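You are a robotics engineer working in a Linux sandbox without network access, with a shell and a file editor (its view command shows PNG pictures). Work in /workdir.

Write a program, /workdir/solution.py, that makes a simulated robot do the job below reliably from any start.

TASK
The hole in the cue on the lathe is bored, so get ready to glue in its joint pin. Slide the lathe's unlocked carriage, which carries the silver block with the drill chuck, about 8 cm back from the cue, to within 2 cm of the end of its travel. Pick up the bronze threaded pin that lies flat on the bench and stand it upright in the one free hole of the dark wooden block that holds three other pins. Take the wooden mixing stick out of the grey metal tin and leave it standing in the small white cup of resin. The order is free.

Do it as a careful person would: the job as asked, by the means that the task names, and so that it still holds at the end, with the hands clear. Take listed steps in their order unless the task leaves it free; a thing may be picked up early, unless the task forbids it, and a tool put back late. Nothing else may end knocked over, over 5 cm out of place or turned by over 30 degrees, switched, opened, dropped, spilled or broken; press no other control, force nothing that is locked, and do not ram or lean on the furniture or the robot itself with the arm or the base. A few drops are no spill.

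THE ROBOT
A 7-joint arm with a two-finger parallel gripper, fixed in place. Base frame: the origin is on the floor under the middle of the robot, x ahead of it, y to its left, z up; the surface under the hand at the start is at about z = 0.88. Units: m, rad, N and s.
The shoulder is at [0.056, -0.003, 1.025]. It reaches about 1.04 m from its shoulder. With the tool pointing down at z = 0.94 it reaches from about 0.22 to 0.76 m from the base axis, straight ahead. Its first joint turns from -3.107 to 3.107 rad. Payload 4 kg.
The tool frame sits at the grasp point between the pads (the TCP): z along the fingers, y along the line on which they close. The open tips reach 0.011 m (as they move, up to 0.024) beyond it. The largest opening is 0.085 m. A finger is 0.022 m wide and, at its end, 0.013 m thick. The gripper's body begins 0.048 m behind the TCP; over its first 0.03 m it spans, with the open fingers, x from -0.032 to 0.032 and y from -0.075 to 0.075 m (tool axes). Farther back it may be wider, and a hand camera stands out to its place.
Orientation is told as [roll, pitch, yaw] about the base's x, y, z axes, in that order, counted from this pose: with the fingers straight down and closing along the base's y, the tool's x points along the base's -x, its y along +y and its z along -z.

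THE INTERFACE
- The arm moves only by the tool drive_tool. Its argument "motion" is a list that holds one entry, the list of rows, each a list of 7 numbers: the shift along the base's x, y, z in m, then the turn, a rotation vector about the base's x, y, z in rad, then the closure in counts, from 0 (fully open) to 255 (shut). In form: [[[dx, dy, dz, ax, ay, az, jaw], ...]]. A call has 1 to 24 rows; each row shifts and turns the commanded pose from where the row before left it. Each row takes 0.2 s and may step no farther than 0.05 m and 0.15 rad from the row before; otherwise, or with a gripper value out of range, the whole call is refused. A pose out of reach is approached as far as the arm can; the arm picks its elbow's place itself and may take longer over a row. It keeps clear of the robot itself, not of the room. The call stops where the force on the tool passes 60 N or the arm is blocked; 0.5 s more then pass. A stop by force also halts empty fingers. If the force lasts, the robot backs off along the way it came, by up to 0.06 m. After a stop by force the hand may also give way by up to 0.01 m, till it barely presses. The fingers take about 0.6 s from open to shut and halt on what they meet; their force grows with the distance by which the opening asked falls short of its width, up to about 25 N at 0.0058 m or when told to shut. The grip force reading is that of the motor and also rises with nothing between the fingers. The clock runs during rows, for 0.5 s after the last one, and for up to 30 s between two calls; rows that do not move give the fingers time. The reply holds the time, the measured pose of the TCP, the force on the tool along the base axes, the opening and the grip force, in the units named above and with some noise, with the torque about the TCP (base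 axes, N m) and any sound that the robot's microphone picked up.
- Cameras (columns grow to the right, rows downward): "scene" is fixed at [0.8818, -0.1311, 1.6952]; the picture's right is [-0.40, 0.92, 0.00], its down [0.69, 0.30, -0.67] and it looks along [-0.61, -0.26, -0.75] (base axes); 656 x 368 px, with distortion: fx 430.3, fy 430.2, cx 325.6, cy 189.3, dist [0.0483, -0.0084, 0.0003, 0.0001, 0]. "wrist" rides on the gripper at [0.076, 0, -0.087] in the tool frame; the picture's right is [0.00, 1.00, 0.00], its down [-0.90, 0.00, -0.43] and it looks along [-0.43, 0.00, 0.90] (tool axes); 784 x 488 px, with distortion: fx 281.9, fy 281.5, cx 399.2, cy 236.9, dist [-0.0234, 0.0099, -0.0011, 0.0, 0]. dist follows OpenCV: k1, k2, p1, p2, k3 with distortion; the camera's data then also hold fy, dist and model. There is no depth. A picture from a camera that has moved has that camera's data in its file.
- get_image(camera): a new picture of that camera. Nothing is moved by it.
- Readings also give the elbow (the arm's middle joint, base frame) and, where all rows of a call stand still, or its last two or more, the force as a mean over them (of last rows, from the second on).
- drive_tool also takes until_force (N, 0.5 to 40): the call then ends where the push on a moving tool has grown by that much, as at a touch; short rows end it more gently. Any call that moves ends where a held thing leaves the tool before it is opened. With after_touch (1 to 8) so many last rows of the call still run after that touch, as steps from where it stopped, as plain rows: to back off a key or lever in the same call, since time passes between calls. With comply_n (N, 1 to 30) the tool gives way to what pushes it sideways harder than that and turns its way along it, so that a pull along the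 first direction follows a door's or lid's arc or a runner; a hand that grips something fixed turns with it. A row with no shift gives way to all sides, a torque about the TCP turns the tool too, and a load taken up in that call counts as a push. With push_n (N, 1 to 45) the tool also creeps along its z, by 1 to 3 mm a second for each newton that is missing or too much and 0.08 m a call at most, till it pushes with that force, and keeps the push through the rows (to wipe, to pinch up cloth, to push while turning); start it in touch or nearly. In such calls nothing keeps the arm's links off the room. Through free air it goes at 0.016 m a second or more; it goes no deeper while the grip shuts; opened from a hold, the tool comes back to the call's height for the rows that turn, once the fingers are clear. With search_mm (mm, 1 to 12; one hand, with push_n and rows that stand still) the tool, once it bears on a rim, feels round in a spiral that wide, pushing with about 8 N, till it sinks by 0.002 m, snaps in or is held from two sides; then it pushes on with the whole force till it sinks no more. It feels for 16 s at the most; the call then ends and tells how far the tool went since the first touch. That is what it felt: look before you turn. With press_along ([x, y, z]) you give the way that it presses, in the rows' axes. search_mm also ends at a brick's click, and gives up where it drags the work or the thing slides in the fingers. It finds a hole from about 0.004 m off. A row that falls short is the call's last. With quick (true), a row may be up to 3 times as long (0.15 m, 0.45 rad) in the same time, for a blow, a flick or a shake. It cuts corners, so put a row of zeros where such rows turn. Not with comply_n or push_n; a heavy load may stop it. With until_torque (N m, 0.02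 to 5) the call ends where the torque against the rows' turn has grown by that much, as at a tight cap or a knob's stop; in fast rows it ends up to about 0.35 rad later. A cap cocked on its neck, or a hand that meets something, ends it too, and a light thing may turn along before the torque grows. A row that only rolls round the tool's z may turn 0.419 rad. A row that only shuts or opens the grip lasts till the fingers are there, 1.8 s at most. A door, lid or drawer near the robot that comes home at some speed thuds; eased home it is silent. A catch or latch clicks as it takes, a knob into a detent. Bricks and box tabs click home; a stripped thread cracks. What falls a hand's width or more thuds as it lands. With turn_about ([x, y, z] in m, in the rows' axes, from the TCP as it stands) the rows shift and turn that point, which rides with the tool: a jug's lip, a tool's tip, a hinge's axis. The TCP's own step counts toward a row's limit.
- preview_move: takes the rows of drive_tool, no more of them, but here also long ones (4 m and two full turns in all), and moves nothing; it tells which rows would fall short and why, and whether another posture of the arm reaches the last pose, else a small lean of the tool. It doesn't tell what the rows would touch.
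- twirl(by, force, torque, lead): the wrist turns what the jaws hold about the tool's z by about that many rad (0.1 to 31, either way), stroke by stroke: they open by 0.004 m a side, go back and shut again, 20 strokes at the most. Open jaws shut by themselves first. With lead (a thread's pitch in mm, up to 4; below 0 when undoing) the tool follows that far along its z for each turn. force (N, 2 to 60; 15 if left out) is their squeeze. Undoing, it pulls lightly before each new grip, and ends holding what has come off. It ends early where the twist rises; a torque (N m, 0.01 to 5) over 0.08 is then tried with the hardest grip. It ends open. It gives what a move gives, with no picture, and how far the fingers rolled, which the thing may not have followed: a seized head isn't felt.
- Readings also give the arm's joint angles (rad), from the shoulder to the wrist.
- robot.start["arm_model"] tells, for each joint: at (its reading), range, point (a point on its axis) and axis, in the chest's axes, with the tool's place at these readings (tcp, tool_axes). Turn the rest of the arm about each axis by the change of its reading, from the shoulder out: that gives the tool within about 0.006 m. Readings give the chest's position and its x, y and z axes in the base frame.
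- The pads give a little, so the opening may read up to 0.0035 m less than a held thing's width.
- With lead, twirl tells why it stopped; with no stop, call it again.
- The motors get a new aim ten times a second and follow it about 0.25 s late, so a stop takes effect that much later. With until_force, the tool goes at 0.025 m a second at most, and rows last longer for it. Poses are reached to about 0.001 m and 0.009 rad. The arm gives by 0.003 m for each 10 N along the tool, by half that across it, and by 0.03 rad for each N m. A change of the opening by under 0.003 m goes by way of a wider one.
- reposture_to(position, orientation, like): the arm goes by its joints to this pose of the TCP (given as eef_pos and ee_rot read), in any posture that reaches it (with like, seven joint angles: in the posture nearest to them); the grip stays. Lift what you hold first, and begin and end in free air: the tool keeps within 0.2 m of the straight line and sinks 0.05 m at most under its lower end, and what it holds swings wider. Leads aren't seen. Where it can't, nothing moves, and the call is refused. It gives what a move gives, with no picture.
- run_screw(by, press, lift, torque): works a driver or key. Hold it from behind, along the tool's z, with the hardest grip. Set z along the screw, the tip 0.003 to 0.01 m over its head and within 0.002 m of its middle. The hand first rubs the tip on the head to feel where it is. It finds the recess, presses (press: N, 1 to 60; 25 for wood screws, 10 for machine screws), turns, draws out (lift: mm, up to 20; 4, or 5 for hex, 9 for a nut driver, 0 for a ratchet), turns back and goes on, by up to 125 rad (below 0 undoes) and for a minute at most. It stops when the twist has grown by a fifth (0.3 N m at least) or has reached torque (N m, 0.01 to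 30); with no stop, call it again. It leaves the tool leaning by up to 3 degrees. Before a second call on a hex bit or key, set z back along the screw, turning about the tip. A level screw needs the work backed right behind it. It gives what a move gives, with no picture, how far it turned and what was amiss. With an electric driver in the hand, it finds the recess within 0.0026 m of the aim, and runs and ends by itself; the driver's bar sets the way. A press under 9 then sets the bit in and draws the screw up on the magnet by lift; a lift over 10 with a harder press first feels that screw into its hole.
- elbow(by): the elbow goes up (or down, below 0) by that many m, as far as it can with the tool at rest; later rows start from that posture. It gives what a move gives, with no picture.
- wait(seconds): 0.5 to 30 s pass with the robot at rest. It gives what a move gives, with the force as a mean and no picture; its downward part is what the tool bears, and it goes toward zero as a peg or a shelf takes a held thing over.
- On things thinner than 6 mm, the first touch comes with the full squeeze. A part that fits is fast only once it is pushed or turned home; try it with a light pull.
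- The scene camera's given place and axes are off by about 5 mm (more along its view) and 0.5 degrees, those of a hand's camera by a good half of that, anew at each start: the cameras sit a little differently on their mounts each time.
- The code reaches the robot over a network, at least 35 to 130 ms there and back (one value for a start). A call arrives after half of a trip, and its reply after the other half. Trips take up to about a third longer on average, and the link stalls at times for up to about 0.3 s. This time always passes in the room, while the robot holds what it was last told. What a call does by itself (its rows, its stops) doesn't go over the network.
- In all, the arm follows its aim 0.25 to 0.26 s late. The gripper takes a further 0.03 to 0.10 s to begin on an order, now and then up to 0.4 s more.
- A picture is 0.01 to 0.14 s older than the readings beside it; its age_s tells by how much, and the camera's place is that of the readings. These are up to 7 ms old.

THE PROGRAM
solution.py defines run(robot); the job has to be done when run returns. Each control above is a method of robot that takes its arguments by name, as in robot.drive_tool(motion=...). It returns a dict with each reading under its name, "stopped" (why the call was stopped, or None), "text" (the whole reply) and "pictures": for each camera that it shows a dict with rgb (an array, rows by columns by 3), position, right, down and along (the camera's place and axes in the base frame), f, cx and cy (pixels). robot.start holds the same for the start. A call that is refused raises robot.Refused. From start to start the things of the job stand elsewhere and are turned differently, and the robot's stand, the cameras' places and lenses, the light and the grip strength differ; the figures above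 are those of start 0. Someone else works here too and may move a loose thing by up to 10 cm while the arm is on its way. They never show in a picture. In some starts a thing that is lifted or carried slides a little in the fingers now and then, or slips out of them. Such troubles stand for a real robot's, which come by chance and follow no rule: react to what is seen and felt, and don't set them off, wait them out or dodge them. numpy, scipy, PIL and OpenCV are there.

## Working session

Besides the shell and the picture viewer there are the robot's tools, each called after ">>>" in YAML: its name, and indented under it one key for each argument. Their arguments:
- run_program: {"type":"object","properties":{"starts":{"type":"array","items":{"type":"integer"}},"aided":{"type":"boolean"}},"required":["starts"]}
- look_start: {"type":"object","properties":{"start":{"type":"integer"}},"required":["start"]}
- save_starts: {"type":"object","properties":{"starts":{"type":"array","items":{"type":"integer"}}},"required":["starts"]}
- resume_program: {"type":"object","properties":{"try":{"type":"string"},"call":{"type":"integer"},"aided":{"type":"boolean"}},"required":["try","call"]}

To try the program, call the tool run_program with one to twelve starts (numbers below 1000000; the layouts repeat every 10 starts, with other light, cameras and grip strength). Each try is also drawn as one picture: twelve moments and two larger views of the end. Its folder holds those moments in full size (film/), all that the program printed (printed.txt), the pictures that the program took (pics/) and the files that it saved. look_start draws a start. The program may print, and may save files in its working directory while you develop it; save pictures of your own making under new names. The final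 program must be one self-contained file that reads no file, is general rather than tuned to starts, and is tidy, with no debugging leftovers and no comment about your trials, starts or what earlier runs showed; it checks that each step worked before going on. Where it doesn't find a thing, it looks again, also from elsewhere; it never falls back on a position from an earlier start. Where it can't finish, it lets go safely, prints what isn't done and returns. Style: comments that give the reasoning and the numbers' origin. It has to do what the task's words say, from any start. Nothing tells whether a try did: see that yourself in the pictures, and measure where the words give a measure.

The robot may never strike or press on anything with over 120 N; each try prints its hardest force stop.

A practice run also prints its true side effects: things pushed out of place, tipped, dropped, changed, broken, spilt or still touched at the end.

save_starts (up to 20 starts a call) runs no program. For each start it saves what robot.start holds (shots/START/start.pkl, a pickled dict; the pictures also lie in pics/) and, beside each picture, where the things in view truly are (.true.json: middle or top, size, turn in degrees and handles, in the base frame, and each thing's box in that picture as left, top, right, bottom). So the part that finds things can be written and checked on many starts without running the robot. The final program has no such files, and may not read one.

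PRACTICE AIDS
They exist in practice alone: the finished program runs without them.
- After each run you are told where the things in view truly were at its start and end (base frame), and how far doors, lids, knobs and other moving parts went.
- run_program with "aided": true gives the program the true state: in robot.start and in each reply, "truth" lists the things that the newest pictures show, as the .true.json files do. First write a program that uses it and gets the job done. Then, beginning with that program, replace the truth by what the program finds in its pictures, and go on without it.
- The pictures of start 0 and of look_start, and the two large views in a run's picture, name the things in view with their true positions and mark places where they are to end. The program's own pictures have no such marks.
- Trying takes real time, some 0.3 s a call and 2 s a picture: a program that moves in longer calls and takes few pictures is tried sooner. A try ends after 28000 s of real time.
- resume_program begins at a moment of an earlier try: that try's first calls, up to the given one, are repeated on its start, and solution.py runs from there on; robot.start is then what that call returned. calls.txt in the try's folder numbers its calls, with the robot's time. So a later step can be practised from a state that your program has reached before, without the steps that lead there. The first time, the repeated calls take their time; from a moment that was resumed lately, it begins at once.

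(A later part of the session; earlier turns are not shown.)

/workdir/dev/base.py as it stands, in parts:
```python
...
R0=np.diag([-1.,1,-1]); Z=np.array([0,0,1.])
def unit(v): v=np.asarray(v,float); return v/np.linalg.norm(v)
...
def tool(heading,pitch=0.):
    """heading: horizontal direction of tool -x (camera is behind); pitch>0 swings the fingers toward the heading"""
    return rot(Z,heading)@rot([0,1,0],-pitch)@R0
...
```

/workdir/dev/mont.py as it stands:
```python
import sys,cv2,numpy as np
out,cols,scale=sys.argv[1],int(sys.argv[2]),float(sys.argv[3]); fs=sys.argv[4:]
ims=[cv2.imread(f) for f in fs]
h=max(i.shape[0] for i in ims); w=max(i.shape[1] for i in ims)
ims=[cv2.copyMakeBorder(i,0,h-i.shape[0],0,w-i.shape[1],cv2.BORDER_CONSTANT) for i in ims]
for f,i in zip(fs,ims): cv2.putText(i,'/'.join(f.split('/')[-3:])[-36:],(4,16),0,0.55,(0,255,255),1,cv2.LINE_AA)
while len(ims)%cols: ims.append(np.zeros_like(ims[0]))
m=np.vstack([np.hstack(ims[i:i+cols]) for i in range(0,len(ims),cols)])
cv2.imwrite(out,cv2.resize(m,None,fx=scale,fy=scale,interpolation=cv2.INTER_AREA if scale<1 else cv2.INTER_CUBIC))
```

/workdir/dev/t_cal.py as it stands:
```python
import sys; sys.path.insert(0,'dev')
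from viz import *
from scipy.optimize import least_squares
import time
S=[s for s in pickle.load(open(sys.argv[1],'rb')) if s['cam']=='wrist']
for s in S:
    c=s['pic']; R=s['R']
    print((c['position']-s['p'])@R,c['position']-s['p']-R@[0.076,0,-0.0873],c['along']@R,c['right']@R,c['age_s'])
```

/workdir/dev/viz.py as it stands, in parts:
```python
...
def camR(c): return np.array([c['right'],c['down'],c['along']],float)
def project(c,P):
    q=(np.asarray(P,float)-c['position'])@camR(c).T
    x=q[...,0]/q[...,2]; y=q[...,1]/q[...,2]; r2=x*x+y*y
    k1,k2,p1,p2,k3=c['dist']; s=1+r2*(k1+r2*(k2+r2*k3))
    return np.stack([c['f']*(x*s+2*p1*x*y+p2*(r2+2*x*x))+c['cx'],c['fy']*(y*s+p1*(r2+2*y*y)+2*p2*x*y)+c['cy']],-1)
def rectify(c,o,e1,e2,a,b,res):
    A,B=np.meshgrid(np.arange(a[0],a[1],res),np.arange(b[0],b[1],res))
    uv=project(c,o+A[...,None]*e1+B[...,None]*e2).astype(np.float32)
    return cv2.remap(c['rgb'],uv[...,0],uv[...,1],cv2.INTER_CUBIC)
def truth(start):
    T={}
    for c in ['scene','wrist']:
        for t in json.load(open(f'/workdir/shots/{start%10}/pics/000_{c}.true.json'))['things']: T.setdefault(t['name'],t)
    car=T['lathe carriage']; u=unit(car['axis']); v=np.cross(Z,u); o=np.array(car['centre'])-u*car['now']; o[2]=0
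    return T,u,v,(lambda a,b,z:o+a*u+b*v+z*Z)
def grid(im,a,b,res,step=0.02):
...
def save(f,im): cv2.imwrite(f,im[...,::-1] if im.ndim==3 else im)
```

```bash
cd /workdir; cat runs/004_start2/printed.txt | cut -c1-200 | head -52; python3 dev/t_cal.py runs/004_start2/shots.pkl
```

```text
start 0.0 [0.3535, 0.1284, 1.133] [-0.002, 0.0, 0.0] [-0.1, -0.4, -0.5] [-0.02, -0.03, -0.01] [0.131, 0.023, -0.286, 1.557, 0.007, 1.562, 2.726]
[0.04, 0, 0, 0, 0, 0, 0] 1.3 [0.4772, 0.1256, 1.1322] [-0.002, 0.002, 0.0] [0.3, -0.3, -0.5] [-0.01, 0.0, 0.03] [0.119, 0.309, -0.257, 1.223, 0.079, 1.621, 2.782]
  zero 2.2 [0.4765, 0.126, 1.1324] [-0.002, 0.0, 0.0] [-0.8, 0.0, 0.4] [0.0, -0.01, 0.02] [0.119, 0.305, -0.257, 1.227, 0.079, 1.618, 2.782]
  zero 2.9 [0.4765, 0.126, 1.1324] [-0.002, 0.0, 0.0] [-0.1, -0.6, -0.4] [0.01, 0.01, -0.01] [0.119, 0.305, -0.257, 1.227, 0.079, 1.618, 2.782]
  zero 3.7 [0.4765, 0.126, 1.1324] [-0.002, 0.0, 0.0] [0.4, 0.7, -0.5] [-0.02, 0.0, -0.01] [0.119, 0.305, -0.257, 1.227, 0.079, 1.618, 2.782]
  wait 5.2 [0.4765, 0.126, 1.1324] [-0.002, 0.0, 0.0] [0.0, 0.4, -0.2] [0.0, 0.01, 0.0] [0.119, 0.305, -0.257, 1.227, 0.079, 1.618, 2.782]
[0, 0.04, 0, 0, 0, 0.1, 0] 6.4 [0.4745, 0.2472, 1.1313] [0.0, 0.002, 0.299] [0.1, 0.1, -0.7] [0.01, -0.03, 0.0] [0.335, 0.443, -0.365, 1.044, 0.154, 1.682, 2.791]
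  zero 7.1 [0.4745, 0.2464, 1.1314] [0.002, 0.0, 0.297] [0.2, 0.2, -0.1] [-0.02, -0.02, -0.02] [0.332, 0.44, -0.365, 1.047, 0.15, 1.677, 2.793]
  zero 7.9 [0.4744, 0.2465, 1.1315] [0.002, 0.0, 0.297] [-1.0, -0.5, 0.2] [0.0, -0.02, 0.0] [0.332, 0.44, -0.365, 1.047, 0.15, 1.677, 2.793]
  zero 8.6 [0.4745, 0.2465, 1.1314] [0.002, 0.0, 0.297] [-0.3, -0.1, 0.2] [0.02, -0.02, 0.06] [0.332, 0.44, -0.365, 1.047, 0.15, 1.677, 2.793]
  wait 10.2 [0.4745, 0.2465, 1.1314] [0.002, 0.0, 0.297] [-0.4, 0.7, 0.0] [0.01, 0.04, 0.03] [0.332, 0.44, -0.365, 1.047, 0.15, 1.677, 2.793]
[0, 0, 0.02, 0, -0.1, 0, 0] 11.3 [0.4729, 0.2479, 1.1921] [-0.093, -0.283, 0.311] [0.0, 0.8, -0.4] [0.03, -0.04, -0.02] [0.401, 0.257, -0.367, 1.154, 0.293, 1.529, 2.714]
  zero 12.1 [0.4729, 0.2481, 1.192] [-0.093, -0.283, 0.311] [0.6, -0.9, 0.0] [-0.03, 0.01, 0.0] [0.401, 0.257, -0.367, 1.154, 0.293, 1.529, 2.712]
  zero 12.8 [0.473, 0.2481, 1.1919] [-0.093, -0.281, 0.311] [-0.2, 0.4, 0.1] [-0.01, 0.05, 0.02] [0.4, 0.257, -0.367, 1.154, 0.293, 1.529, 2.712]
  zero 13.6 [0.4729, 0.2481, 1.1919] [-0.093, -0.281, 0.311] [-0.8, 0.3, 0.1] [-0.02, 0.03, 0.0] [0.4, 0.257, -0.367, 1.154, 0.293, 1.529, 2.712]
  wait 15.2 [0.473, 0.2481, 1.1919] [-0.093, -0.283, 0.311] [0.3, 0.1, 0.2] [-0.03, -0.01, 0.03] [0.4, 0.257, -0.367, 1.154, 0.293, 1.529, 2.712]
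[0, 0, -0.01, 0, 0, 0, 0] 16.3 [0.4734, 0.2475, 1.1631] [-0.093, -0.283, 0.311] [-0.3, -0.7, -0.6] [0.02, -0.03, -0.01] [0.387, 0.248, -0.368, 1.258, 0.29, 1.435, 2.697]
  zero 17.1 [0.4734, 0.2475, 1.1631] [-0.093, -0.283, 0.311] [-0.1, -0.1, 0.3] [0.03, 0.0, 0.0] [0.387, 0.248, -0.368, 1.258, 0.29, 1.435, 2.697]
  zero 17.8 [0.4734, 0.2475, 1.1631] [-0.093, -0.281, 0.311] [0.1, 0.2, -0.2] [-0.04, 0.01, -0.01] [0.387, 0.248, -0.368, 1.258, 0.29, 1.435, 2.697]
  zero 18.6 [0.4734, 0.2475, 1.1631] [-0.093, -0.281, 0.311] [-0.3, -0.5, -0.1] [0.01, 0.0, 0.01] [0.387, 0.248, -0.368, 1.258, 0.29, 1.435, 2.697]
  wait 20.1 [0.4734, 0.2475, 1.1631] [-0.093, -0.281, 0.311] [-0.2, -0.2, 0.1] [0.0, 0.0, -0.02] [0.387, 0.248, -0.368, 1.258, 0.29, 1.435, 2.697]
small 21.3 [0.4734, 0.2475, 1.1631] [-0.093, -0.281, 0.311] [0.1, -0.1, 0.1] [0.0, 0.03, -0.01] [0.387, 0.248, -0.368, 1.258, 0.29, 1.435, 2.697]
small 22.5 [0.4743, 0.2479, 1.1629] [-0.093, -0.281, 0.311] [-0.1, 0.0, -0.3] [-0.01, -0.03, 0.01] [0.387, 0.251, -0.368, 1.255, 0.291, 1.435, 2.697]
small 23.6 [0.4743, 0.2479, 1.163] [-0.093, -0.283, 0.311] [-0.5, -0.7, -1.1] [0.0, -0.03, -0.02] [0.387, 0.25, -0.368, 1.255, 0.291, 1.435, 2.697]
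small 24.8 [0.4757, 0.2474, 1.163] [-0.093, -0.281, 0.311] [0.1, -0.7, -0.4] [-0.02, 0.0, -0.01] [0.386, 0.253, -0.367, 1.251, 0.291, 1.435, 2.698]
small 26.0 [0.4756, 0.2475, 1.1631] [-0.093, -0.283, 0.311] [0.0, -0.2, -0.9] [-0.05, 0.01, -0.01] [0.386, 0.253, -0.367, 1.251, 0.291, 1.435, 2.698]
small 27.1 [0.4766, 0.2481, 1.1629] [-0.093, -0.281, 0.311] [0.2, 0.1, -0.4] [-0.02, 0.03, 0.0] [0.387, 0.255, -0.367, 1.248, 0.291, 1.436, 2.698]
small 28.3 [0.4761, 0.2491, 1.1631] [-0.093, -0.281, 0.311] [0.1, 0.2, 0.0] [0.0, -0.03, -0.04] [0.389, 0.255, -0.368, 1.248, 0.293, 1.436, 2.697]
small 29.4 [0.4757, 0.2489, 1.1629] [-0.093, -0.283, 0.311] [-0.5, -0.1, -0.5] [0.03, 0.0, 0.03] [0.389, 0.255, -0.368, 1.251, 0.293, 1.435, 2.697]
small 30.6 [0.4757, 0.2489, 1.1628] [-0.093, -0.281, 0.311] [0.5, 0.0, 0.2] [0.0, 0.0, -0.04] [0.389, 0.255, -0.368, 1.251, 0.293, 1.435, 2.697]
small 31.8 [0.4757, 0.2489, 1.1629] [-0.093, -0.281, 0.311] [0.2, -0.4, -0.8] [0.01, -0.04, 0.0] [0.389, 0.255, -0.368, 1.251, 0.293, 1.435, 2.697]
small 32.9 [0.4755, 0.2474, 1.1628] [-0.093, -0.283, 0.311] [-0.8, 0.0, 0.3] [-0.02, -0.02, -0.01] [0.386, 0.251, -0.368, 1.255, 0.291, 1.433, 2.698]
small 34.0 [0.474, 0.2478, 1.1628] [-0.093, -0.283, 0.311] [-0.2, 0.6, -0.3] [0.02, 0.01, 0.01] [0.387, 0.25, -0.368, 1.257, 0.291, 1.433, 2.697]
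move err [ 0.0021  0.0232 -0.0037] [-0.0056  0.0579 -0.0239] q [-0.133, 0.326, -0.257, 1.021, 0.059, 2.046, 3.067] F [0.7, 0.4, 0.2]
move err [0.0018 0.0144 0.0345] [-0.0086  0.0413  0.5644] q [-0.393, 0.4, -0.771, 1.051, 0.274, 2.049, 3.067] F [0.1, -0.2, 0.4]
move err [0.0017 0.0125 0.0691] [ 0.0505 -0.0191  1.1441] q [-0.572, 0.517, -1.246, 1.129, 0.49, 2.053, 3.058] F [-0.6, 0.4, 0.2]
move err [-0.0006 -0.001  -0.0027] [ 0.002  0.005 -0.004] q [-1.222, 0.346, -1.571, 1.639, 0.387, 1.41, 2.77] F [0.3, 0.2, -0.1]
move err [-0.0007 -0.0002  0.0011] [-0.0027  0.0015  0.0004] q [-0.906, 0.415, -1.154, 1.428, 0.201, 1.635, 2.084] F [0.1, -0.5, 0.1]
move err [-0.0006  0.0006  0.0006] [ 0.0026 -0.0043 -0.0001] q [-1.061, 0.368, -1.042, 1.497, -0.073, 1.531, 1.754] F [-0.3, 0.6, -0.2]
move err [ 0.0003  0.0006 -0.0008] [-0.0021  0.001   0.0017] q [-0.684, 0.724, -1.192, 1.304, 0.105, 1.97, 2.176] F [-0.5, -0.1, -0.1]
move err [ 0.002  -0.002  -0.0015] [ 0.0046 -0.005  -0.0062] q [-0.555, 0.773, -1.251, 1.407, 0.482, 1.792, 2.461] F [1.4, 0.3, -0.3]
move err [0.0006 0.0022 0.0012] [-0.0064 -0.     -0.0015] q [-0.934, 0.789, -1.318, 1.517, 0.599, 1.794, 2.719] F [0.2, -0.6, 0.3]
[ 0.0756  0.0007 -0.0874] [0.0004 0.0007 0.    ] [-0.4306  0.0005  0.9025] [0.0014 1.0001 0.    ] 0.045
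[ 0.0753  0.0007 -0.0879] [0.0007 0.0009 0.0004] [-0.4309 -0.0001  0.9024] [-0.0005  1.     -0.0001] 0.025
[ 0.0751  0.0007 -0.0878] [0.0006 0.0011 0.0002] [-0.4311 -0.0004  0.9023] [0.0002 0.9999 0.0006] 0.025
[ 0.0753  0.0013 -0.0875] [0.0006 0.0013 0.0002] [-0.4302  0.0012  0.9028] [-0.0004  1.     -0.0016] 0.046
[ 0.0765  0.0013 -0.0875] [0.0007 0.0012 0.0003] [-0.43   -0.0007  0.9028] [0.0016 1.     0.0014] 0.04
[ 0.0774  0.0012 -0.0872] [0.0011 0.0015 0.0005] [-0.4297  0.0007  0.903 ] [ 0.0015  1.     -0.    ] 0.023
[ 0.0763  0.0011 -0.0877] [0.0005 0.001  0.0005] [-0.4305  0.0001  0.9025] [0.0011 1.     0.0005] 0.017
[ 0.0759  0.0012 -0.0877] [0.0003 0.0012 0.0003] [-0.431   0.0002  0.9024] [ 0.0004  1.     -0.0001] 0.021
[ 0.0756  0.0008 -0.0876] [0.0005 0.0008 0.0001] [-0.4317  0.0005  0.9021] [ 0.0004  1.     -0.0003] 0.025
```

```bash
cd /workdir; cat > dev/t_cal.py <<'E'
import sys; sys.path.insert(0,'dev')
from viz import *
from scipy.optimize import least_squares
import time
S=[s for s in pickle.load(open(sys.argv[1],'rb')) if s['cam']=='wrist']
T,u,v,L=truth(int(sys.argv[2]))
pics=[s['pic'] for s in S]
def fix(c,x):
    c=dict(c); M=camR(c); c['position']=c['position']+x[:3]@M
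    M=Rot.from_rotvec(x[3:6]).as_matrix()@M; c['right'],c['down'],c['along']=M; return c
def rays(c,uv):
    K=np.array([[c['f'],0,c['cx']],[0,c['fy'],c['cy']],[0,0,1]])
    n=cv2.undistortPoints(np.asarray(uv,float).reshape(-1,1,2),K,np.array(c['dist'],float)).reshape(-1,2)
    return np.c_[n,np.ones(len(n))]@camR(c)
def onplane(c,uv,z):
    r=rays(c,uv); return c['position']+r*((z-c['position'][2])/r[:,2])[:,None]
x=np.zeros(7); x[6]=0.88
res=0.001; o=L(-0.5,0,0)
for it in range(3):
    a=(-0.25,0.25); 
    G=[];V=[]
    for c in pics:
        c=fix(c,x); A,B=np.meshgrid(np.arange(*a,res),np.arange(*a,res))
        uv=project(c,o+np.stack([A,B,0*A+x[6]],-1)).astype(np.float32)
        g=cv2.remap(cv2.cvtColor(c['rgb'],cv2.COLOR_RGB2GRAY).astype(np.float32),uv[...,0],uv[...,1],cv2.INTER_CUBIC)
        g=np.log(g.clip(5)); g=cv2.GaussianBlur(g,(0,0),1.0)-cv2.GaussianBlur(g,(0,0),5)
        G.append(g); V.append((uv[...,0]>5)&(uv[...,0]<778)&(uv[...,1]>5)&(uv[...,1]<275))
    M=[];h=20;s=12 if it==0 else 4
    for i in range(len(pics)):
      for j in range(i+1,len(pics)):
        for y in range(40,460,30):
          for xx in range(40,460,30):
            if not(V[i][y-h:y+h+1,xx-h:xx+h+1].all() and V[j][y-h-s:y+h+s+1,xx-h-s:xx+h+s+1].all()): continue
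            r=cv2.matchTemplate(G[j][y-h-s:y+h+s+1,xx-h-s:xx+h+s+1],G[i][y-h:y+h+1,xx-h:xx+h+1],cv2.TM_CCOEFF_NORMED)
            _,m,_,(px,py)=cv2.minMaxLoc(r)
            if m<0.75 or min(px,py)==0 or max(px,py)==2*s: continue
            q=r[py-1:py+2,px-1:px+2].astype(float)
            H=-np.array([[q[1,0]+q[1,2]-2*m,(q[2,2]+q[0,0]-q[0,2]-q[2,0])/4],[(q[2,2]+q[0,0]-q[0,2]-q[2,0])/4,q[0,1]+q[2,1]-2*m]])
            if np.linalg.eigvalsh(H)[0]<0.015: continue
            d=np.linalg.solve(H,[(q[1,2]-q[1,0])/2,(q[2,1]-q[0,1])/2])+[px-s,py-s]
            P=o+[a[0]+xx*res,a[0]+y*res,x[6]]; Q=P+[d[0]*res,d[1]*res,0]
            M.append((i,j,*project(fix(pics[i],x),P),*project(fix(pics[j],x),Q)))
    M=np.array(M)
    def resid(x):
        out=np.zeros((len(M),2))
        for k,c in enumerate(pics):
            c=fix(c,x)
            m=M[:,0]==k
            if m.any(): out[m]+=onplane(c,M[m,2:4],x[6])[:,:2]
            m=M[:,1]==k
            if m.any(): out[m]-=onplane(c,M[m,4:6],x[6])[:,:2]
        return out.ravel()*1000
    r0=np.median(np.abs(resid(x)))
    x=least_squares(resid,x,loss='cauchy',f_scale=0.3,x_scale=1e-3).x
    r=resid(x).reshape(-1,2)
    print(len(M),r0,np.median(np.abs(r)),x[:3]*1000,np.degrees(x[3:6]),x[6])
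for i in range(len(pics)):
    print(i,[ (np.round(np.median(r[(M[:,0]==i)&(M[:,1]==j)],0),2).tolist() if ((M[:,0]==i)&(M[:,1]==j)).sum()>4 else None) for j in range(i+1,len(pics))])
a=(-0.03,0.03); ims=[grid(rectify(fix(c,x),np.array(T['free hole of the pin block']['top'])*[1,1,0]+0.908*Z,v,u,a,a,0.0002),a,a,0.0002,0.01) for c in pics[:8]]
save('dev/m1.png',np.vstack([np.hstack(ims[:4]),np.hstack(ims[4:8])]))
E
time python3 dev/t_cal.py runs/004_start2/shots.pkl 2
```

```text
1008 0.8175272095947705 0.17198433537662927 [-1.0639 -1.2928 -0.609 ] [-0.107  -0.2982  0.277 ] 0.8806729394251697
988 0.1539222233861992 0.15535807930738832 [-1.0369 -1.2925 -0.564 ] [-0.1047 -0.2925  0.2719] 0.8807104574275098
988 0.15597383195677106 0.1564350836561479 [-1.0374 -1.2945 -0.5643] [-0.1045 -0.2925  0.2715] 0.8807093154679752
0 [[-0.18, -0.09], [-0.22, -0.27], [-0.16, -0.15], [-0.15, 0.03], [-0.25, -0.3], [-0.21, 0.44], [-0.11, -0.19], [-0.1, 0.01]]
1 [[-0.03, -0.21], [0.03, -0.16], [0.09, 0.22], [-0.03, -0.1], [-0.02, 0.75], [0.04, -0.1], [0.06, 0.1]]
2 [[0.13, 0.05], [0.08, 0.36], [-0.05, 0.09], [-0.08, 0.72], [0.05, 0.1], [0.08, 0.31]]
3 [[-0.04, 0.29], [-0.17, 0.0], None, [-0.03, 0.03], [-0.02, 0.2]]
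4 [[-0.07, -0.31], None, [-0.05, -0.23], [0.05, -0.14]]
5 [None, [0.1, 0.08], [0.19, 0.05]]
6 [None, [0.2, -0.08]]
7 [[0.1, 0.14]]
8 []
real	0m11.648s
user	0m10.745s
sys	0m0.817s
```

View /workdir/dev/m1.png

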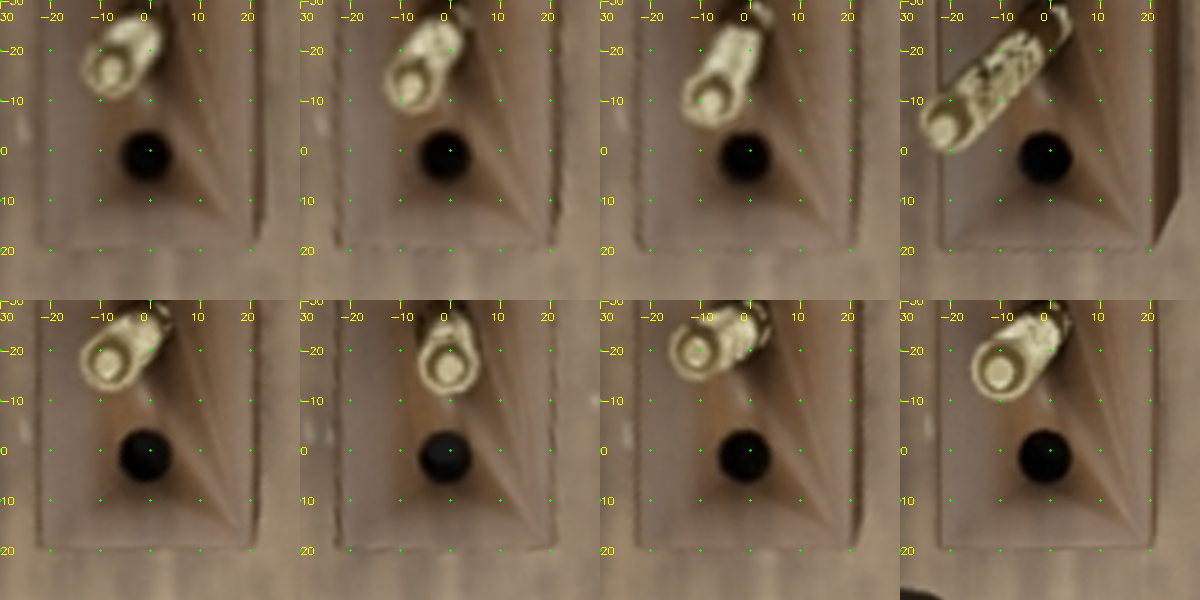

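```bash
cd /workdir; sed -e "s|^pics=\[s\['pic'\] for s in S\]|pics=[]\nMT=np.array([[0,1,0],[-0.9026,0,-0.4305],[-0.4305,0,0.9026]])\nfor s in S:\n    c=dict(s['pic']); c['position']=s['p']+s['R']@[0.076,0,-0.0873]; c['right'],c['down'],c['along']=MT@s['R'].T; pics.append(c)|" dev/t_cal.py > dev/t_cal2.py; python3 dev/t_cal2.py runs/004_start2/shots.pkl 2 | head -5
cat > dev/kin.py <<'E'
import sys; sys.path.insert(0,'/workdir/dev')
from viz import *
S0=np.array([0.06,0,1.0248]); A_,B_,C_=0.4208,0.3143,0.3095
LO=np.array([-3.054,-2.199,-3.054,0.035,-3.054,-2.042,-3.054]); HI=np.array([3.054,2.199,3.054,2.531,3.054,2.042,3.054])
def ang(a,b,n): return np.arctan2((np.cross(a,b)*n).sum(-1),(a*b).sum(-1))
def nrm(a): return a/np.linalg.norm(a,axis=-1,keepdims=True)
def postures(p,R,psi=np.radians(np.arange(-60,61,10))+1e-3):
    W=p-C_*R[:,2]; d=np.linalg.norm(W-S0); e=(W-S0)/d
    cq=(d*d-A_*A_-B_*B_)/(2*A_*B_)
    if abs(cq)>=1: return None
    ca=(A_*A_+d*d-B_*B_)/(2*A_*d); side=unit(np.cross(Z,e)); up=np.cross(e,side)
    upper=ca*e+np.sqrt(1-ca*ca)*(np.cos(psi)[:,None]*up+np.sin(psi)[:,None]*side)
    fore=(W-S0-A_*upper)/B_; n=nrm(np.cross(upper,fore)); m=nrm(np.cross(fore,R[:,2])); a2=nrm(np.cross(Z,upper))
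    q=np.stack([np.arctan2(upper[:,1],upper[:,0]),np.arccos(upper[:,2]),ang(a2,n,-upper),0*psi+np.arccos(cq),ang(n,m,-fore),np.arccos(fore@R[:,2]),ang(m,-R[:,1],-R[:,2])],1)
    return q,psi
def margin(p,R):
    r=postures(p,R)
    if r is None: return -9,None,None
    q,psi=r; m=np.minimum(q-LO,HI-q)[:,3:].min(1); k=np.argmax(np.minimum(m,0.4)-0.1*abs(psi)); return m[k],q[k],psi[k]
if __name__=='__main__':
    print(postures(np.array([0.2445,-0.2858,1.1564]),R0,np.array([1e-3]))[0],'[-0.984, 0.063, 0.019, 1.44, -0.002, 1.639, -2.14]')
    for i in (0,1,2,3,6,9):
        T,u,v,L=truth(i); a=math.atan2(u[1],u[0]); print('layout',i)
        for th in (45,35):
          for h in (90,-90):
            R=tool(a+np.radians(h),-np.radians(th)); print('  pick',th,h,[(round(m,2),q is not None and q[3:].round(1).tolist(),ps and round(np.degrees(ps))) for m,q,ps in [margin(L(-0.598,0.031,z)-0.02*R[:,2],R) for z in (0.885,0.97)]])
          print('  ins',90-th,[(h,round(min(margin(L(-0.399,0.009,z)-0.02*tool(a+np.radians(h),np.radians(90-th))[:,2],tool(a+np.radians(h),np.radians(90-th)))[0] for z in (0.94,1.0)),2)) for h in (90,120,150,180,210,240,270)])
        print('  carr',[(h,pi,round(min(margin(L(uu,-0.011,z),tool(a+np.radians(h),np.radians(pi)))[0] for uu,z in ((0.05,1.065),(0.03,1.13),(-0.05,1.13))),2)) for h,pi in ((180,0),(180,-20),(180,-30),(180,-40),(180,-50),(0,20),(0,30),(0,40))])
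        print('  stick',[(h,pi,round(min(margin(L(-0.308,-0.225,z),tool(a+np.radians(h),np.radians(pi)))[0] for z in (1.01,1.10)),2)) for h,pi in ((0,0),(180,0),(90,0),(90,-15),(90,-30),(90,-40),(-90,15),(-90,30),(-90,40))])
E
python3 dev/kin.py | sed 's/np.float64//g'
```

```text
1025 0.7498837999731778 0.19629158488318477 [-0.0611 -2.2094 -0.9183] [-0.0234 -0.1108  0.0848] 0.8808046176031789
994 0.15740702374386628 0.16283249766207986 [-0.0987 -2.2067 -0.904 ] [-0.0214 -0.1143  0.0892] 0.8807914092585066
994 0.16362533828845338 0.16383010934492223 [-0.1006 -2.2069 -0.9037] [-0.0213 -0.1144  0.0895] 0.8807910770693185
0 [[0.01, -0.07], [0.01, -0.1], [-0.06, 0.08], [-0.46, -0.28], [0.35, 0.01], [0.19, 0.49], [0.05, -0.01], [-0.0, 0.04]]
1 [[0.05, -0.12], [0.01, 0.13], [-0.64, -0.24], [0.11, -0.04], [0.01, 0.44], [0.04, 0.01], [-0.03, -0.07]]
[[-0.9887  0.0632  0.0097  1.4402 -0.0006  1.6381 -2.1433]] [-0.984, 0.063, 0.019, 1.44, -0.002, 1.639, -2.14]
layout 0
  pick 45 90 [((-0.16), [2.7, -2.6, 0.6, 3.0], 0), ((0.01), [2.5, -1.7, 0.3, 2.0], 0)]
  pick 45 -90 [((0.17), [1.1, -0.1, 1.9, -2.8], 20), ((-0.02), [1.0, 0.1, 2.1, -3.0], 0)]
  ins 45 [(90, (-0.19)), (120, (-0.21)), (150, (0.05)), (180, (0.43)), (210, (0.67)), (240, (0.36)), (270, (0.07))]
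  pick 35 90 [((0.01), [2.5, -2.2, 0.2, 2.5], 0), ((0.19), [2.3, -0.6, 0.3, 0.9], 0)]
  pick 35 -90 [((0.35), [1.3, -0.3, 1.7, -2.7], 30), ((0.17), [1.1, -0.1, 1.9, -2.8], 20)]
  ins 55 [(90, (-0.4)), (120, (-0.44)), (150, (-0.1)), (180, (0.39)), (210, (0.59)), (240, (0.29)), (270, (-0.08))]
  carr [(180, 0, -9), (180, -20, -9), (180, -30, (0.61)), (180, -40, (0.89)), (180, -50, (1.01)), (0, 20, -9), (0, 30, (0.61)), (0, 40, (0.89))]
  stick [(0, 0, -9), (180, 0, -9), (90, 0, -9), (90, -15, (0.46)), (90, -30, (0.99)), (90, -40, (1.04)), (-90, 15, (0.39)), (-90, 30, (0.4)), (-90, 40, (0.59))]
layout 1
  pick 45 90 [((0.08), [2.4, -1.3, 0.8, 2.7], 0), ((0.21), [2.3, -1.0, 1.0, 2.2], 0)]
  pick 45 -90 [((0.41), [1.5, 0.2, 1.6, -2.6], 10), ((0.32), [1.4, 0.1, 1.7, -2.5], 20)]
  ins 45 [(90, (0.18)), (120, (0.33)), (150, (0.43)), (180, (0.36)), (210, (0.05)), (240, (-0.23)), (270, (-0.28))]
  pick 35 90 [((0.15), [2.4, -1.1, 0.7, 2.3], 0), ((0.3), [2.2, -0.8, 0.9, 1.9], 0)]
  pick 35 -90 [((0.45), [1.6, 0.2, 1.4, -2.6], 10), ((0.43), [1.5, 0.2, 1.6, -2.5], 10)]
  ins 55 [(90, (0.05)), (120, (0.24)), (150, (0.41)), (180, (0.37)), (210, (0.01)), (240, (-0.38)), (270, (-0.48))]
  carr [(180, 0, (0.39)), (180, -20, (0.73)), (180, -30, (0.81)), (180, -40, (0.66)), (180, -50, (0.53)), (0, 20, (0.73)), (0, 30, (0.81)), (0, 40, (0.66))]
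  stick [(0, 0, (0.45)), (180, 0, (0.45)), (90, 0, (0.45)), (90, -15, (0.83)), (90, -30, (0.61)), (90, -40, (0.43)), (-90, 15, (0.4)), (-90, 30, (0.4)), (-90, 40, (0.43))]
layout 2
  pick 45 90 [((-0.23), [2.8, -2.2, 0.7, 3.0], 0), ((-0.04), [2.6, -1.4, 0.6, 2.0], 0)]
  pick 45 -90 [((0.32), [1.3, -0.1, 1.7, -2.7], 20), ((0.14), [1.3, 0.1, 1.9, -2.8], 10)]
  ins 45 [(90, (0.01)), (120, (0.01)), (150, (0.23)), (180, (0.42)), (210, (0.51)), (240, (0.16)), (270, (-0.11))]
  pick 35 90 [((-0.08), [2.6, -1.8, 0.4, 2.4], 0), ((0.11), [2.4, -0.8, 0.5, 1.3], 0)]
  pick 35 -90 [((0.48), [1.5, -0.2, 1.6, -2.6], 30), ((0.3), [1.4, -0.1, 1.7, -2.7], 20)]
  ins 55 [(90, (-0.16)), (120, (-0.15)), (150, (0.13)), (180, (0.39)), (210, (0.51)), (240, (0.1)), (270, (-0.29))]
  carr [(180, 0, -9), (180, -20, (0.56)), (180, -30, (0.81)), (180, -40, (0.97)), (180, -50, (0.94)), (0, 20, (0.56)), (0, 30, (0.77)), (0, 40, (0.97))]
  stick [(0, 0, (0.13)), (180, 0, (0.13)), (90, 0, (0.13)), (90, -15, (0.67)), (90, -30, (0.98)), (90, -40, (0.79)), (-90, 15, (0.41)), (-90, 30, (0.4)), (-90, 40, (0.61))]
layout 3
  pick 45 90 [((-0.3), [2.8, -2.7, 0.7, 3.1], 0), ((-0.09), [2.6, -1.6, 0.3, 1.9], 0)]
  pick 45 -90 [((0.26), [1.3, -0.2, 1.8, -2.7], 30), ((0.1), [1.2, -0.0, 1.9, -2.9], 10)]
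  ins 45 [(90, (-0.05)), (120, (-0.1)), (150, (0.09)), (180, (0.42)), (210, (0.63)), (240, (0.32)), (270, (0.01))]
  pick 35 90 [((-0.11), [2.6, -2.3, 0.3, 2.6], 0), ((0.09), [2.4, -0.6, 0.4, 0.8], 0)]
  pick 35 -90 [((0.38), [1.5, -0.3, 1.6, -2.7], 30), ((0.26), [1.4, -0.1, 1.8, -2.8], 20)]
  ins 55 [(90, (-0.23)), (120, (-0.29)), (150, (-0.05)), (180, (0.39)), (210, (0.54)), (240, (0.27)), (270, (-0.13))]
  carr [(180, 0, -9), (180, -20, (0.28)), (180, -30, (0.72)), (180, -40, (0.97)), (180, -50, (1.09)), (0, 20, (0.28)), (0, 30, (0.68)), (0, 40, (0.87))]
  stick [(0, 0, -9), (180, 0, -9), (90, 0, -9), (90, -15, (0.57)), (90, -30, (1.02)), (90, -40, (0.93)), (-90, 15, (0.41)), (-90, 30, (0.49)), (-90, 40, (0.71))]
layout 6
  pick 45 90 [((-0.22), [2.8, 2.8, 0.7, -3.1], 0), ((-0.03), [2.6, 1.9, 0.2, -2.1], 0)]
  pick 45 -90 [((0.19), [1.2, 0.2, 1.8, 2.9], -20), ((0.02), [1.1, 0.0, 2.0, 3.0], -10)]
  ins 45 [(90, (-0.23)), (120, (-0.46)), (150, (-0.25)), (180, (0.19)), (210, (0.49)), (240, (0.62)), (270, (0.27))]
  pick 35 90 [((-0.03), [2.6, 2.5, 0.2, -2.7], 0), ((0.15), [2.4, 0.4, 0.3, -0.6], 0)]
  pick 35 -90 [((0.33), [1.3, 0.3, 1.7, 2.7], -30), ((0.19), [1.2, 0.2, 1.9, 2.8], -20)]
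  ins 55 [(90, (-0.49)), (120, -9), (150, (-0.53)), (180, (0.08)), (210, (0.4)), (240, (0.58)), (270, (0.15))]
  carr [(180, 0, -9), (180, -20, -9), (180, -30, -9), (180, -40, (0.42)), (180, -50, (0.79)), (0, 20, -9), (0, 30, -9), (0, 40, (0.42))]
  stick [(0, 0, -9), (180, 0, -9), (90, 0, -9), (90, -15, -9), (90, -30, (0.78)), (90, -40, (1.07)), (-90, 15, -9), (-90, 30, (0.56)), (-90, 40, (0.76))]
layout 9
  pick 45 90 [((-0.09), [2.6, -3.1, 0.6, 3.1], 0), ((0.07), [2.5, -2.8, 0.1, 2.8], 0)]
  pick 45 -90 [((0.02), [0.9, -0.1, 2.0, -3.0], 10), ((-0.14), [0.8, 0.0, 2.2, -3.1], 0)]
  ins 45 [(90, -9), (120, -9), (150, (-0.27)), (180, (0.27)), (210, (0.58)), (240, (0.58)), (270, (0.26))]
  pick 35 90 [((0.09), [2.4, 2.3, 0.2, -2.3], -10), ((0.25), [2.3, -0.1, 0.2, 0.1], 0)]
  pick 35 -90 [((0.23), [1.1, -0.4, 1.8, -2.8], 30), ((0.06), [1.0, -0.2, 2.0, -2.9], 20)]
  ins 55 [(90, -9), (120, -9), (150, -9), (180, (0.19)), (210, (0.5)), (240, (0.52)), (270, (0.12))]
  carr [(180, 0, -9), (180, -20, -9), (180, -30, -9), (180, -40, (0.42)), (180, -50, (0.77)), (0, 20, -9), (0, 30, -9), (0, 40, (0.42))]
  stick [(0, 0, -9), (180, 0, -9), (90, 0, -9), (90, -15, -9), (90, -30, (0.68)), (90, -40, (1.0)), (-90, 15, -9), (-90, 30, (0.43)), (-90, 40, (0.6))]
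```

```bash
cd /workdir
cat > dev/base.py <<'E'
import numpy as np, cv2, pickle, math
from scipy.spatial.transform import Rotation as Rot
np.set_printoptions(precision=4,suppress=True,linewidth=200)
R0=np.diag([-1.,1,-1]); Z=np.array([0,0,1.]); S0=np.array([0.06,0,1.0248])
def unit(v): v=np.asarray(v,float); return v/np.linalg.norm(v)
def rot(axis,a): return Rot.from_rotvec(unit(axis)*a).as_matrix()
def wrap(a): return (a+np.pi)%(2*np.pi)-np.pi
def heading(R): return math.atan2(-R[0,1],R[1,1])
def azim(p,R): w=p-0.31*R[:,2]-S0; return math.atan2(w[1],w[0])
class Arm:
    def __init__(s,robot):
        s.r=robot; s.jaw=0; s.take(robot.start); s.shots=[]
    def take(s,d):
        s.last=d; s.p=np.array(d['eef_pos']); s.R=Rot.from_euler('xyz',d['ee_rot']).as_matrix()@R0; s.q=np.array(d['joint angles']); return d
    def rows(s,p,R,step,turn,far,pivot):
        h0,h1=heading(s.R),heading(R); dh=wrap(h1-h0)
        if far:
            want=wrap(h1-azim(p,R)-np.pi)-s.q[6]+wrap(azim(p,R)-azim(s.p,s.R)); dh=want+wrap(dh-want)
        T0=rot(Z,-h0)@s.R; dr=Rot.from_matrix(rot(Z,-h1)@R@T0.T).as_rotvec()
        a,b=s.p+s.R@pivot,p+R@pivot
        n=max(1,math.ceil(np.linalg.norm(p-s.p)/step),math.ceil(math.hypot(dh,np.linalg.norm(dr))/turn))
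        out=[];pp,RR=s.p,s.R
        for t in np.arange(1,n+1)/n:
            Rt=rot(Z,h0+t*dh)@Rot.from_rotvec(t*dr).as_matrix()@T0; pt=a+t*(b-a)-Rt@pivot
            out.append([*(pt-pp),*Rot.from_matrix(Rt@RR.T).as_rotvec(),s.jaw]); pp,RR=pt,Rt
        return out
    def move(s,p,R=None,step=0.04,turn=0.12,far=False,pivot=np.zeros(3),quiet=False,**kw):
        R=s.R if R is None else R; p=np.array(p)
        rows=s.rows(p,R,step,turn,far,pivot)
        for i in range(0,len(rows),24):
            d=s.take(s.r.drive_tool(motion=[[[float(x) for x in r] for r in rows[i:i+24]]],**kw))
            if d['stopped']: print('STOP',d['stopped']); break
        if not quiet: print('move err',(1000*(s.p-p)).round(1),Rot.from_matrix(R@s.R.T).as_rotvec().round(3),'q',s.q.round(1),'F',d['ft_force'])
        return d
    def fine(s,p,R=None,tol=0.0005,n=4):
        R=s.R if R is None else R
        for i in range(n):
            if np.linalg.norm(s.p-p)<tol: break
            s.move(p,R,quiet=True)
        print('fine',i,(1000*(s.p-p)).round(1))
    def grip(s,j,n=1):
        s.jaw=j; return s.take(s.r.drive_tool(motion=[[[0,0,0,0,0,0,j]]*n]))
    def snap(s,cam='wrist',tag=''):
        s.take(s.r.wait(seconds=0.5))
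        d=s.r.get_image(camera=cam)
        pic=d['pictures'][cam]
        s.shots.append(dict(pic=pic,cam=cam,p=s.p.copy(),R=s.R.copy(),tag=tag,truth=d.get('truth'),width=s.last['width']))
        return d
    def true(s,name,cam='wrist',tag=''):
        for t in s.snap(cam,tag)['truth']:
            if t['name']==name: return t
    def save(s): pickle.dump(s.shots,open('shots.pkl','wb'))
def tool(heading,pitch=0.):
    """heading: horizontal direction of tool -x (camera is behind); pitch>0 swings the fingers toward the heading"""
    return rot(Z,heading)@rot([0,1,0],-pitch)@R0
def bench(robot):
    T={t['name']:t for t in (robot.start['truth']['things'] if isinstance(robot.start['truth'],dict) else robot.start['truth'])}
    car=T['lathe carriage']; u=unit(car['axis']); v=np.cross(Z,u); o=np.array(car['centre'])-u*car['now']; o[2]=0
    return T,u,v,(lambda a,b,z:o+a*u+b*v+z*Z),math.atan2(u[1],u[0])
E
cat dev/base.py > solution.py; cat >> solution.py <<'E'
def run(robot):
    A=Arm(robot); T,u,v,L,ang=bench(robot)
    c=robot.start['pictures']['scene']
    A.move(A.p+[0,0,0.1]); 
    P=L(-0.0,0.12,1.2); d=unit((P-c['position'])*[1,1,0]); h=math.atan2(d[1],d[0])
    A.grip(225)
    for dh in (-np.pi/2,0):
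        R=tool(h+dh,0); 
        R=rot(np.cross(Z,d),0.0)@R
        A.move(P-[0,0,0.05],R,far=True); A.snap('scene')
    A.grip(0); A.snap('scene')
    # carriage
    R=tool(ang+np.pi,-0.6); G=L(0.048,-0.011,1.066)
    A.move(G+[0,0,0.1],R,far=True); A.snap(); A.fine(G+[0,0,0.05],R); A.move(G,R,step=0.01,until_force=5); A.snap(); A.snap('scene')
    d=A.grip(255); print(d['width'],d['grasp_force'],d['ft_force'],d['wrist_torque'])
    for k in range(9):
        d=A.take(robot.drive_tool(motion=[[[*map(float,-u*0.005),0,0,0,255]]*2],until_force=25)); print(k,d['stopped'],(A.p-G)@u,(A.p-G)@v,A.p[2],d['ft_force'],d['wrist_torque'],d['width'])
        if d['stopped']: break
    A.snap('scene'); A.snap()
    A.move(A.p+0.003*u); A.grip(0); A.move(A.p+[0,0,0.1]); A.snap()
    A.save()
E
```

```text
(no output)
```

>>> run_program:
  starts: [8]
  aided: true

```text
start 8: the program ran to its end; ended at 48 s after 43 calls; force stops 0; side effects: none; picture: runs/005_start8/film.png
truly, at the start (base frame, m): lathe carriage middle [0.419, 0.568, 0.966], slid to 0.08 (shut 0.0, open 0.11); bronze joint pin middle [0.388, -0.11, 0.885], turned 90.0 degrees; free hole of the pin block top [0.41, 0.089, 0.887], turned 0.0 degrees; wooden mixing stick middle [0.632, 0.18, 0.953], turned 90.0 degrees; mixing cup middle [0.306, -0.005, 0.905], turned -140.0 degrees; clamp jaw middle [0.422, 0.454, 1.02], turned to -0.3 degrees (shut -25.0, open 20.0); spring clamp middle [0.422, 0.454, 0.995], turned -73.0 degrees; cross feed wheel middle [0.29, 0.546, 0.96], turned to -0.0 degrees (shut 0.0, open 1440.0); carriage thumbscrew middle [0.375, 0.545, 1.024], turned to 90.0 degrees (shut 0.0, open 120.0); three-wing lock knob middle [0.434, 0.534, 1.091], turned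 to 0.0 degrees (shut 0.0, open 120.0); cross slide middle [0.426, 0.538, 1.032], slid to -0.0 (shut 0.0, open 0.008); clamp jaw middle [0.506, 0.458, 1.012], turned to -0.9 degrees (shut -23.0, open 20.0); wooden shim middle [0.494, 0.482, 1.0], turned 0.0 degrees; spring clamp middle [0.506, 0.457, 0.992], turned -67.0 degrees; drill chuck middle [0.435, 0.596, 1.056], slid to 0.0 (shut 0.0, open 0.04); carriage feed wheel middle [0.29, 0.634, 0.96], turned to 576.0 degrees (shut 0.0, open 792.0)
truly, at the end (base frame, m): lathe carriage middle [0.419, 0.488, 0.966], slid to -0.0 (shut 0.0, open 0.11); bronze joint pin middle [0.388, -0.11, 0.885], turned 90.0 degrees; free hole of the pin block top [0.41, 0.089, 0.887], turned 0.0 degrees; wooden mixing stick middle [0.632, 0.18, 0.953], turned 90.0 degrees; mixing cup middle [0.306, -0.005, 0.905], turned -140.0 degrees; three-wing lock knob middle [0.434, 0.454, 1.091], turned to 0.0 degrees (shut 0.0, open 120.0); drill chuck middle [0.435, 0.516, 1.056], slid to 0.0 (shut 0.0, open 0.04); cross slide middle [0.426, 0.458, 1.032], slid to -0.0 (shut 0.0, open 0.008); carriage thumbscrew middle [0.375, 0.465, 1.024], turned to 90.0 degrees (shut 0.0, open 120.0); readout zero button middle [0.41, 0.395, 1.017], slid to -0.0 (shut 0.0, open 0.002); readout unit button middle [0.401, 0.395, 1.017], slid to -0.0 (shut 0.0, open 0.002); readout on-off button middle [0.392, 0.395, 1.017], slid to -0.0 (shut 0.0, open 0.002); clamp jaw middle [0.422, 0.374, 1.02], turned to -0.3 degrees (shut -25.0, open 20.0); wooden shim middle [0.494, 0.402, 1.0], turned 0.0 degrees; clamp jaw middle [0.506, 0.378, 1.012], turned to -0.9 degrees (shut -23.0, open 20.0); spring clamp middle [0.422, 0.374, 0.996], turned -73.0 degrees
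truly, parts that move: lathe carriage slides from 0 (shut) to 110 (open) mm: 80 at the start, -0 to 80.3 on the way, -0 at the end; clamp jaw turns from -25 (shut) to 20 (open) degrees: -0.3 at the start, -0.3 to -0.2 on the way, -0.2 at the end; cross feed wheel turns from 0 (shut) to 1440 (open) degrees: -0 at the start, -0 to -0 on the way, -0 at the end; carriage thumbscrew turns from 0 (shut) to 120 (open) degrees: 90 at the start, 90 to 90 on the way, 90 at the end; three-wing lock knob turns from 0 (shut) to 120 (open) degrees: 0 at the start, 0 to 0 on the way, 0 at the end; cross slide slides from 0 (shut) to 8 (open) mm: -0 at the start, -0 to -0 on the way, -0 at the end; clamp jaw turns from -23 (shut) to 20 (open) degrees: -0.9 at the start, -0.9 to -0.9 on the way, -0.9 at the end; drill chuck slides from 0 (shut) to 40 (open) mm: 0 at the start, 0 to 0 on the way, 0 at the end
move err [-3.5 -0.5  1.6] [-0.002  0.002 -0.   ] q [ 1.1  0.1 -0.   1.1  0.   1.9  2. ] F [-0.1, 0.4, 0.9]
move err [2.2 0.  1.6] [0.002 0.    0.004] q [ 1.3  0.6  0.4  0.7 -0.3  1.9 -0.8] F [0.3, 0.5, 0.2]
move err [-0.3 -0.9 -0.3] [ 0.004  0.001 -0.   ] q [ 1.2  0.6  0.2  0.7 -0.1  1.9  0.7] F [0.2, 0.5, 0.2]
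move err [-0.3  2.1 -1.2] [-0.006 -0.002 -0.006] q [ 0.8  0.5  0.1  1.  -0.5  1.3  0.9] F [-0.2, 1.0, -0.2]
fine 3 [ 0.   0.8 -1.1]
move err [ 0.  -1.  -0.5] [0.003 0.002 0.002] q [ 0.8  0.5  0.   1.3 -0.5  1.   1. ] F [-0.6, 0.9, -0.7]
0.0571 44.1 [-7.7, -1.4, 0.1] [0.19, -1.0, -0.95]
0 None -0.00869999999999993 0.0020999999999999908 1.066 [-0.9, 3.3, 3.2] [0.04, 0.96, 0.72] 0.0571
1 None -0.01859999999999995 0.0022999999999999687 1.0659 [-4.5, 2.9, 0.0] [0.17, -0.93, -1.02] 0.0571
2 None -0.027899999999999925 0.0022999999999999687 1.0662 [-2.2, 3.4, 2.3] [0.02, 0.96, 0.69] 0.0571
3 None -0.037899999999999934 0.0022999999999999687 1.0663 [-2.3, 3.9, 0.4] [0.03, 0.93, 0.71] 0.0571
4 None -0.04789999999999994 0.0021999999999999797 1.0668 [-2.7, 3.5, 2.8] [0.05, 0.96, 0.72] 0.0571
5 None -0.057899999999999896 0.0024000000000000132 1.0667 [-5.6, 2.6, 3.3] [0.15, 0.14, 0.12] 0.0571
6 None -0.06819999999999993 0.0022999999999999687 1.0669 [-4.7, 4.2, 0.5] [0.12, -0.05, -0.4] 0.0571
7 None -0.07809999999999995 0.0024000000000000132 1.067 [-6.3, 1.5, 3.7] [0.13, 0.1, 0.14] 0.0571
8 None -0.08379999999999993 0.0022999999999999687 1.0674 [-3.3, 14.6, -2.4] [0.14, -0.7, -0.91] 0.0571
move err [ 0.  -3.3  0.3] [ 0.005 -0.002 -0.001] q [ 0.7  0.4  0.   1.5 -0.6  1.   1.2] F [-5.1, 3.2, 1.8]
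move err [ 4.5 -5.  -3.2] [0.007 0.004 0.005] q [ 0.7  0.4  0.1  1.2 -0.5  1.3  1. ] F [0.5, -0.2, -0.5]
```

```bash
cd /workdir; python3 - <<'E'
import sys; sys.path.insert(0,'dev')
from viz import *
S=pickle.load(open('runs/005_start8/shots.pkl','rb'))
sc=[s for s in S if s['cam']=='scene']
ims=[]
s=sc[0]; a=(-0.08,0.16);b=(-0.32,0.05);res=0.0006
ims.append(grid(rectify(s['pic'],s['p'],s['R'][:,0],s['R'][:,2],a,b,res),a,b,res))
a=(-0.12,0.12)
for s in sc[1:3]: ims.append(grid(rectify(s['pic'],s['p'],s['R'][:,1],s['R'][:,2],a,b,res),a,b,res))
h=min(i.shape[0] for i in ims); save('dev/m1.png',np.hstack([i[:h] for i in ims]))
save('dev/m2.png',np.vstack([np.hstack([s['pic']['rgb'] for s in sc[i:i+2]]) for i in (0,3)]))
E
```

```text
(no output)
```

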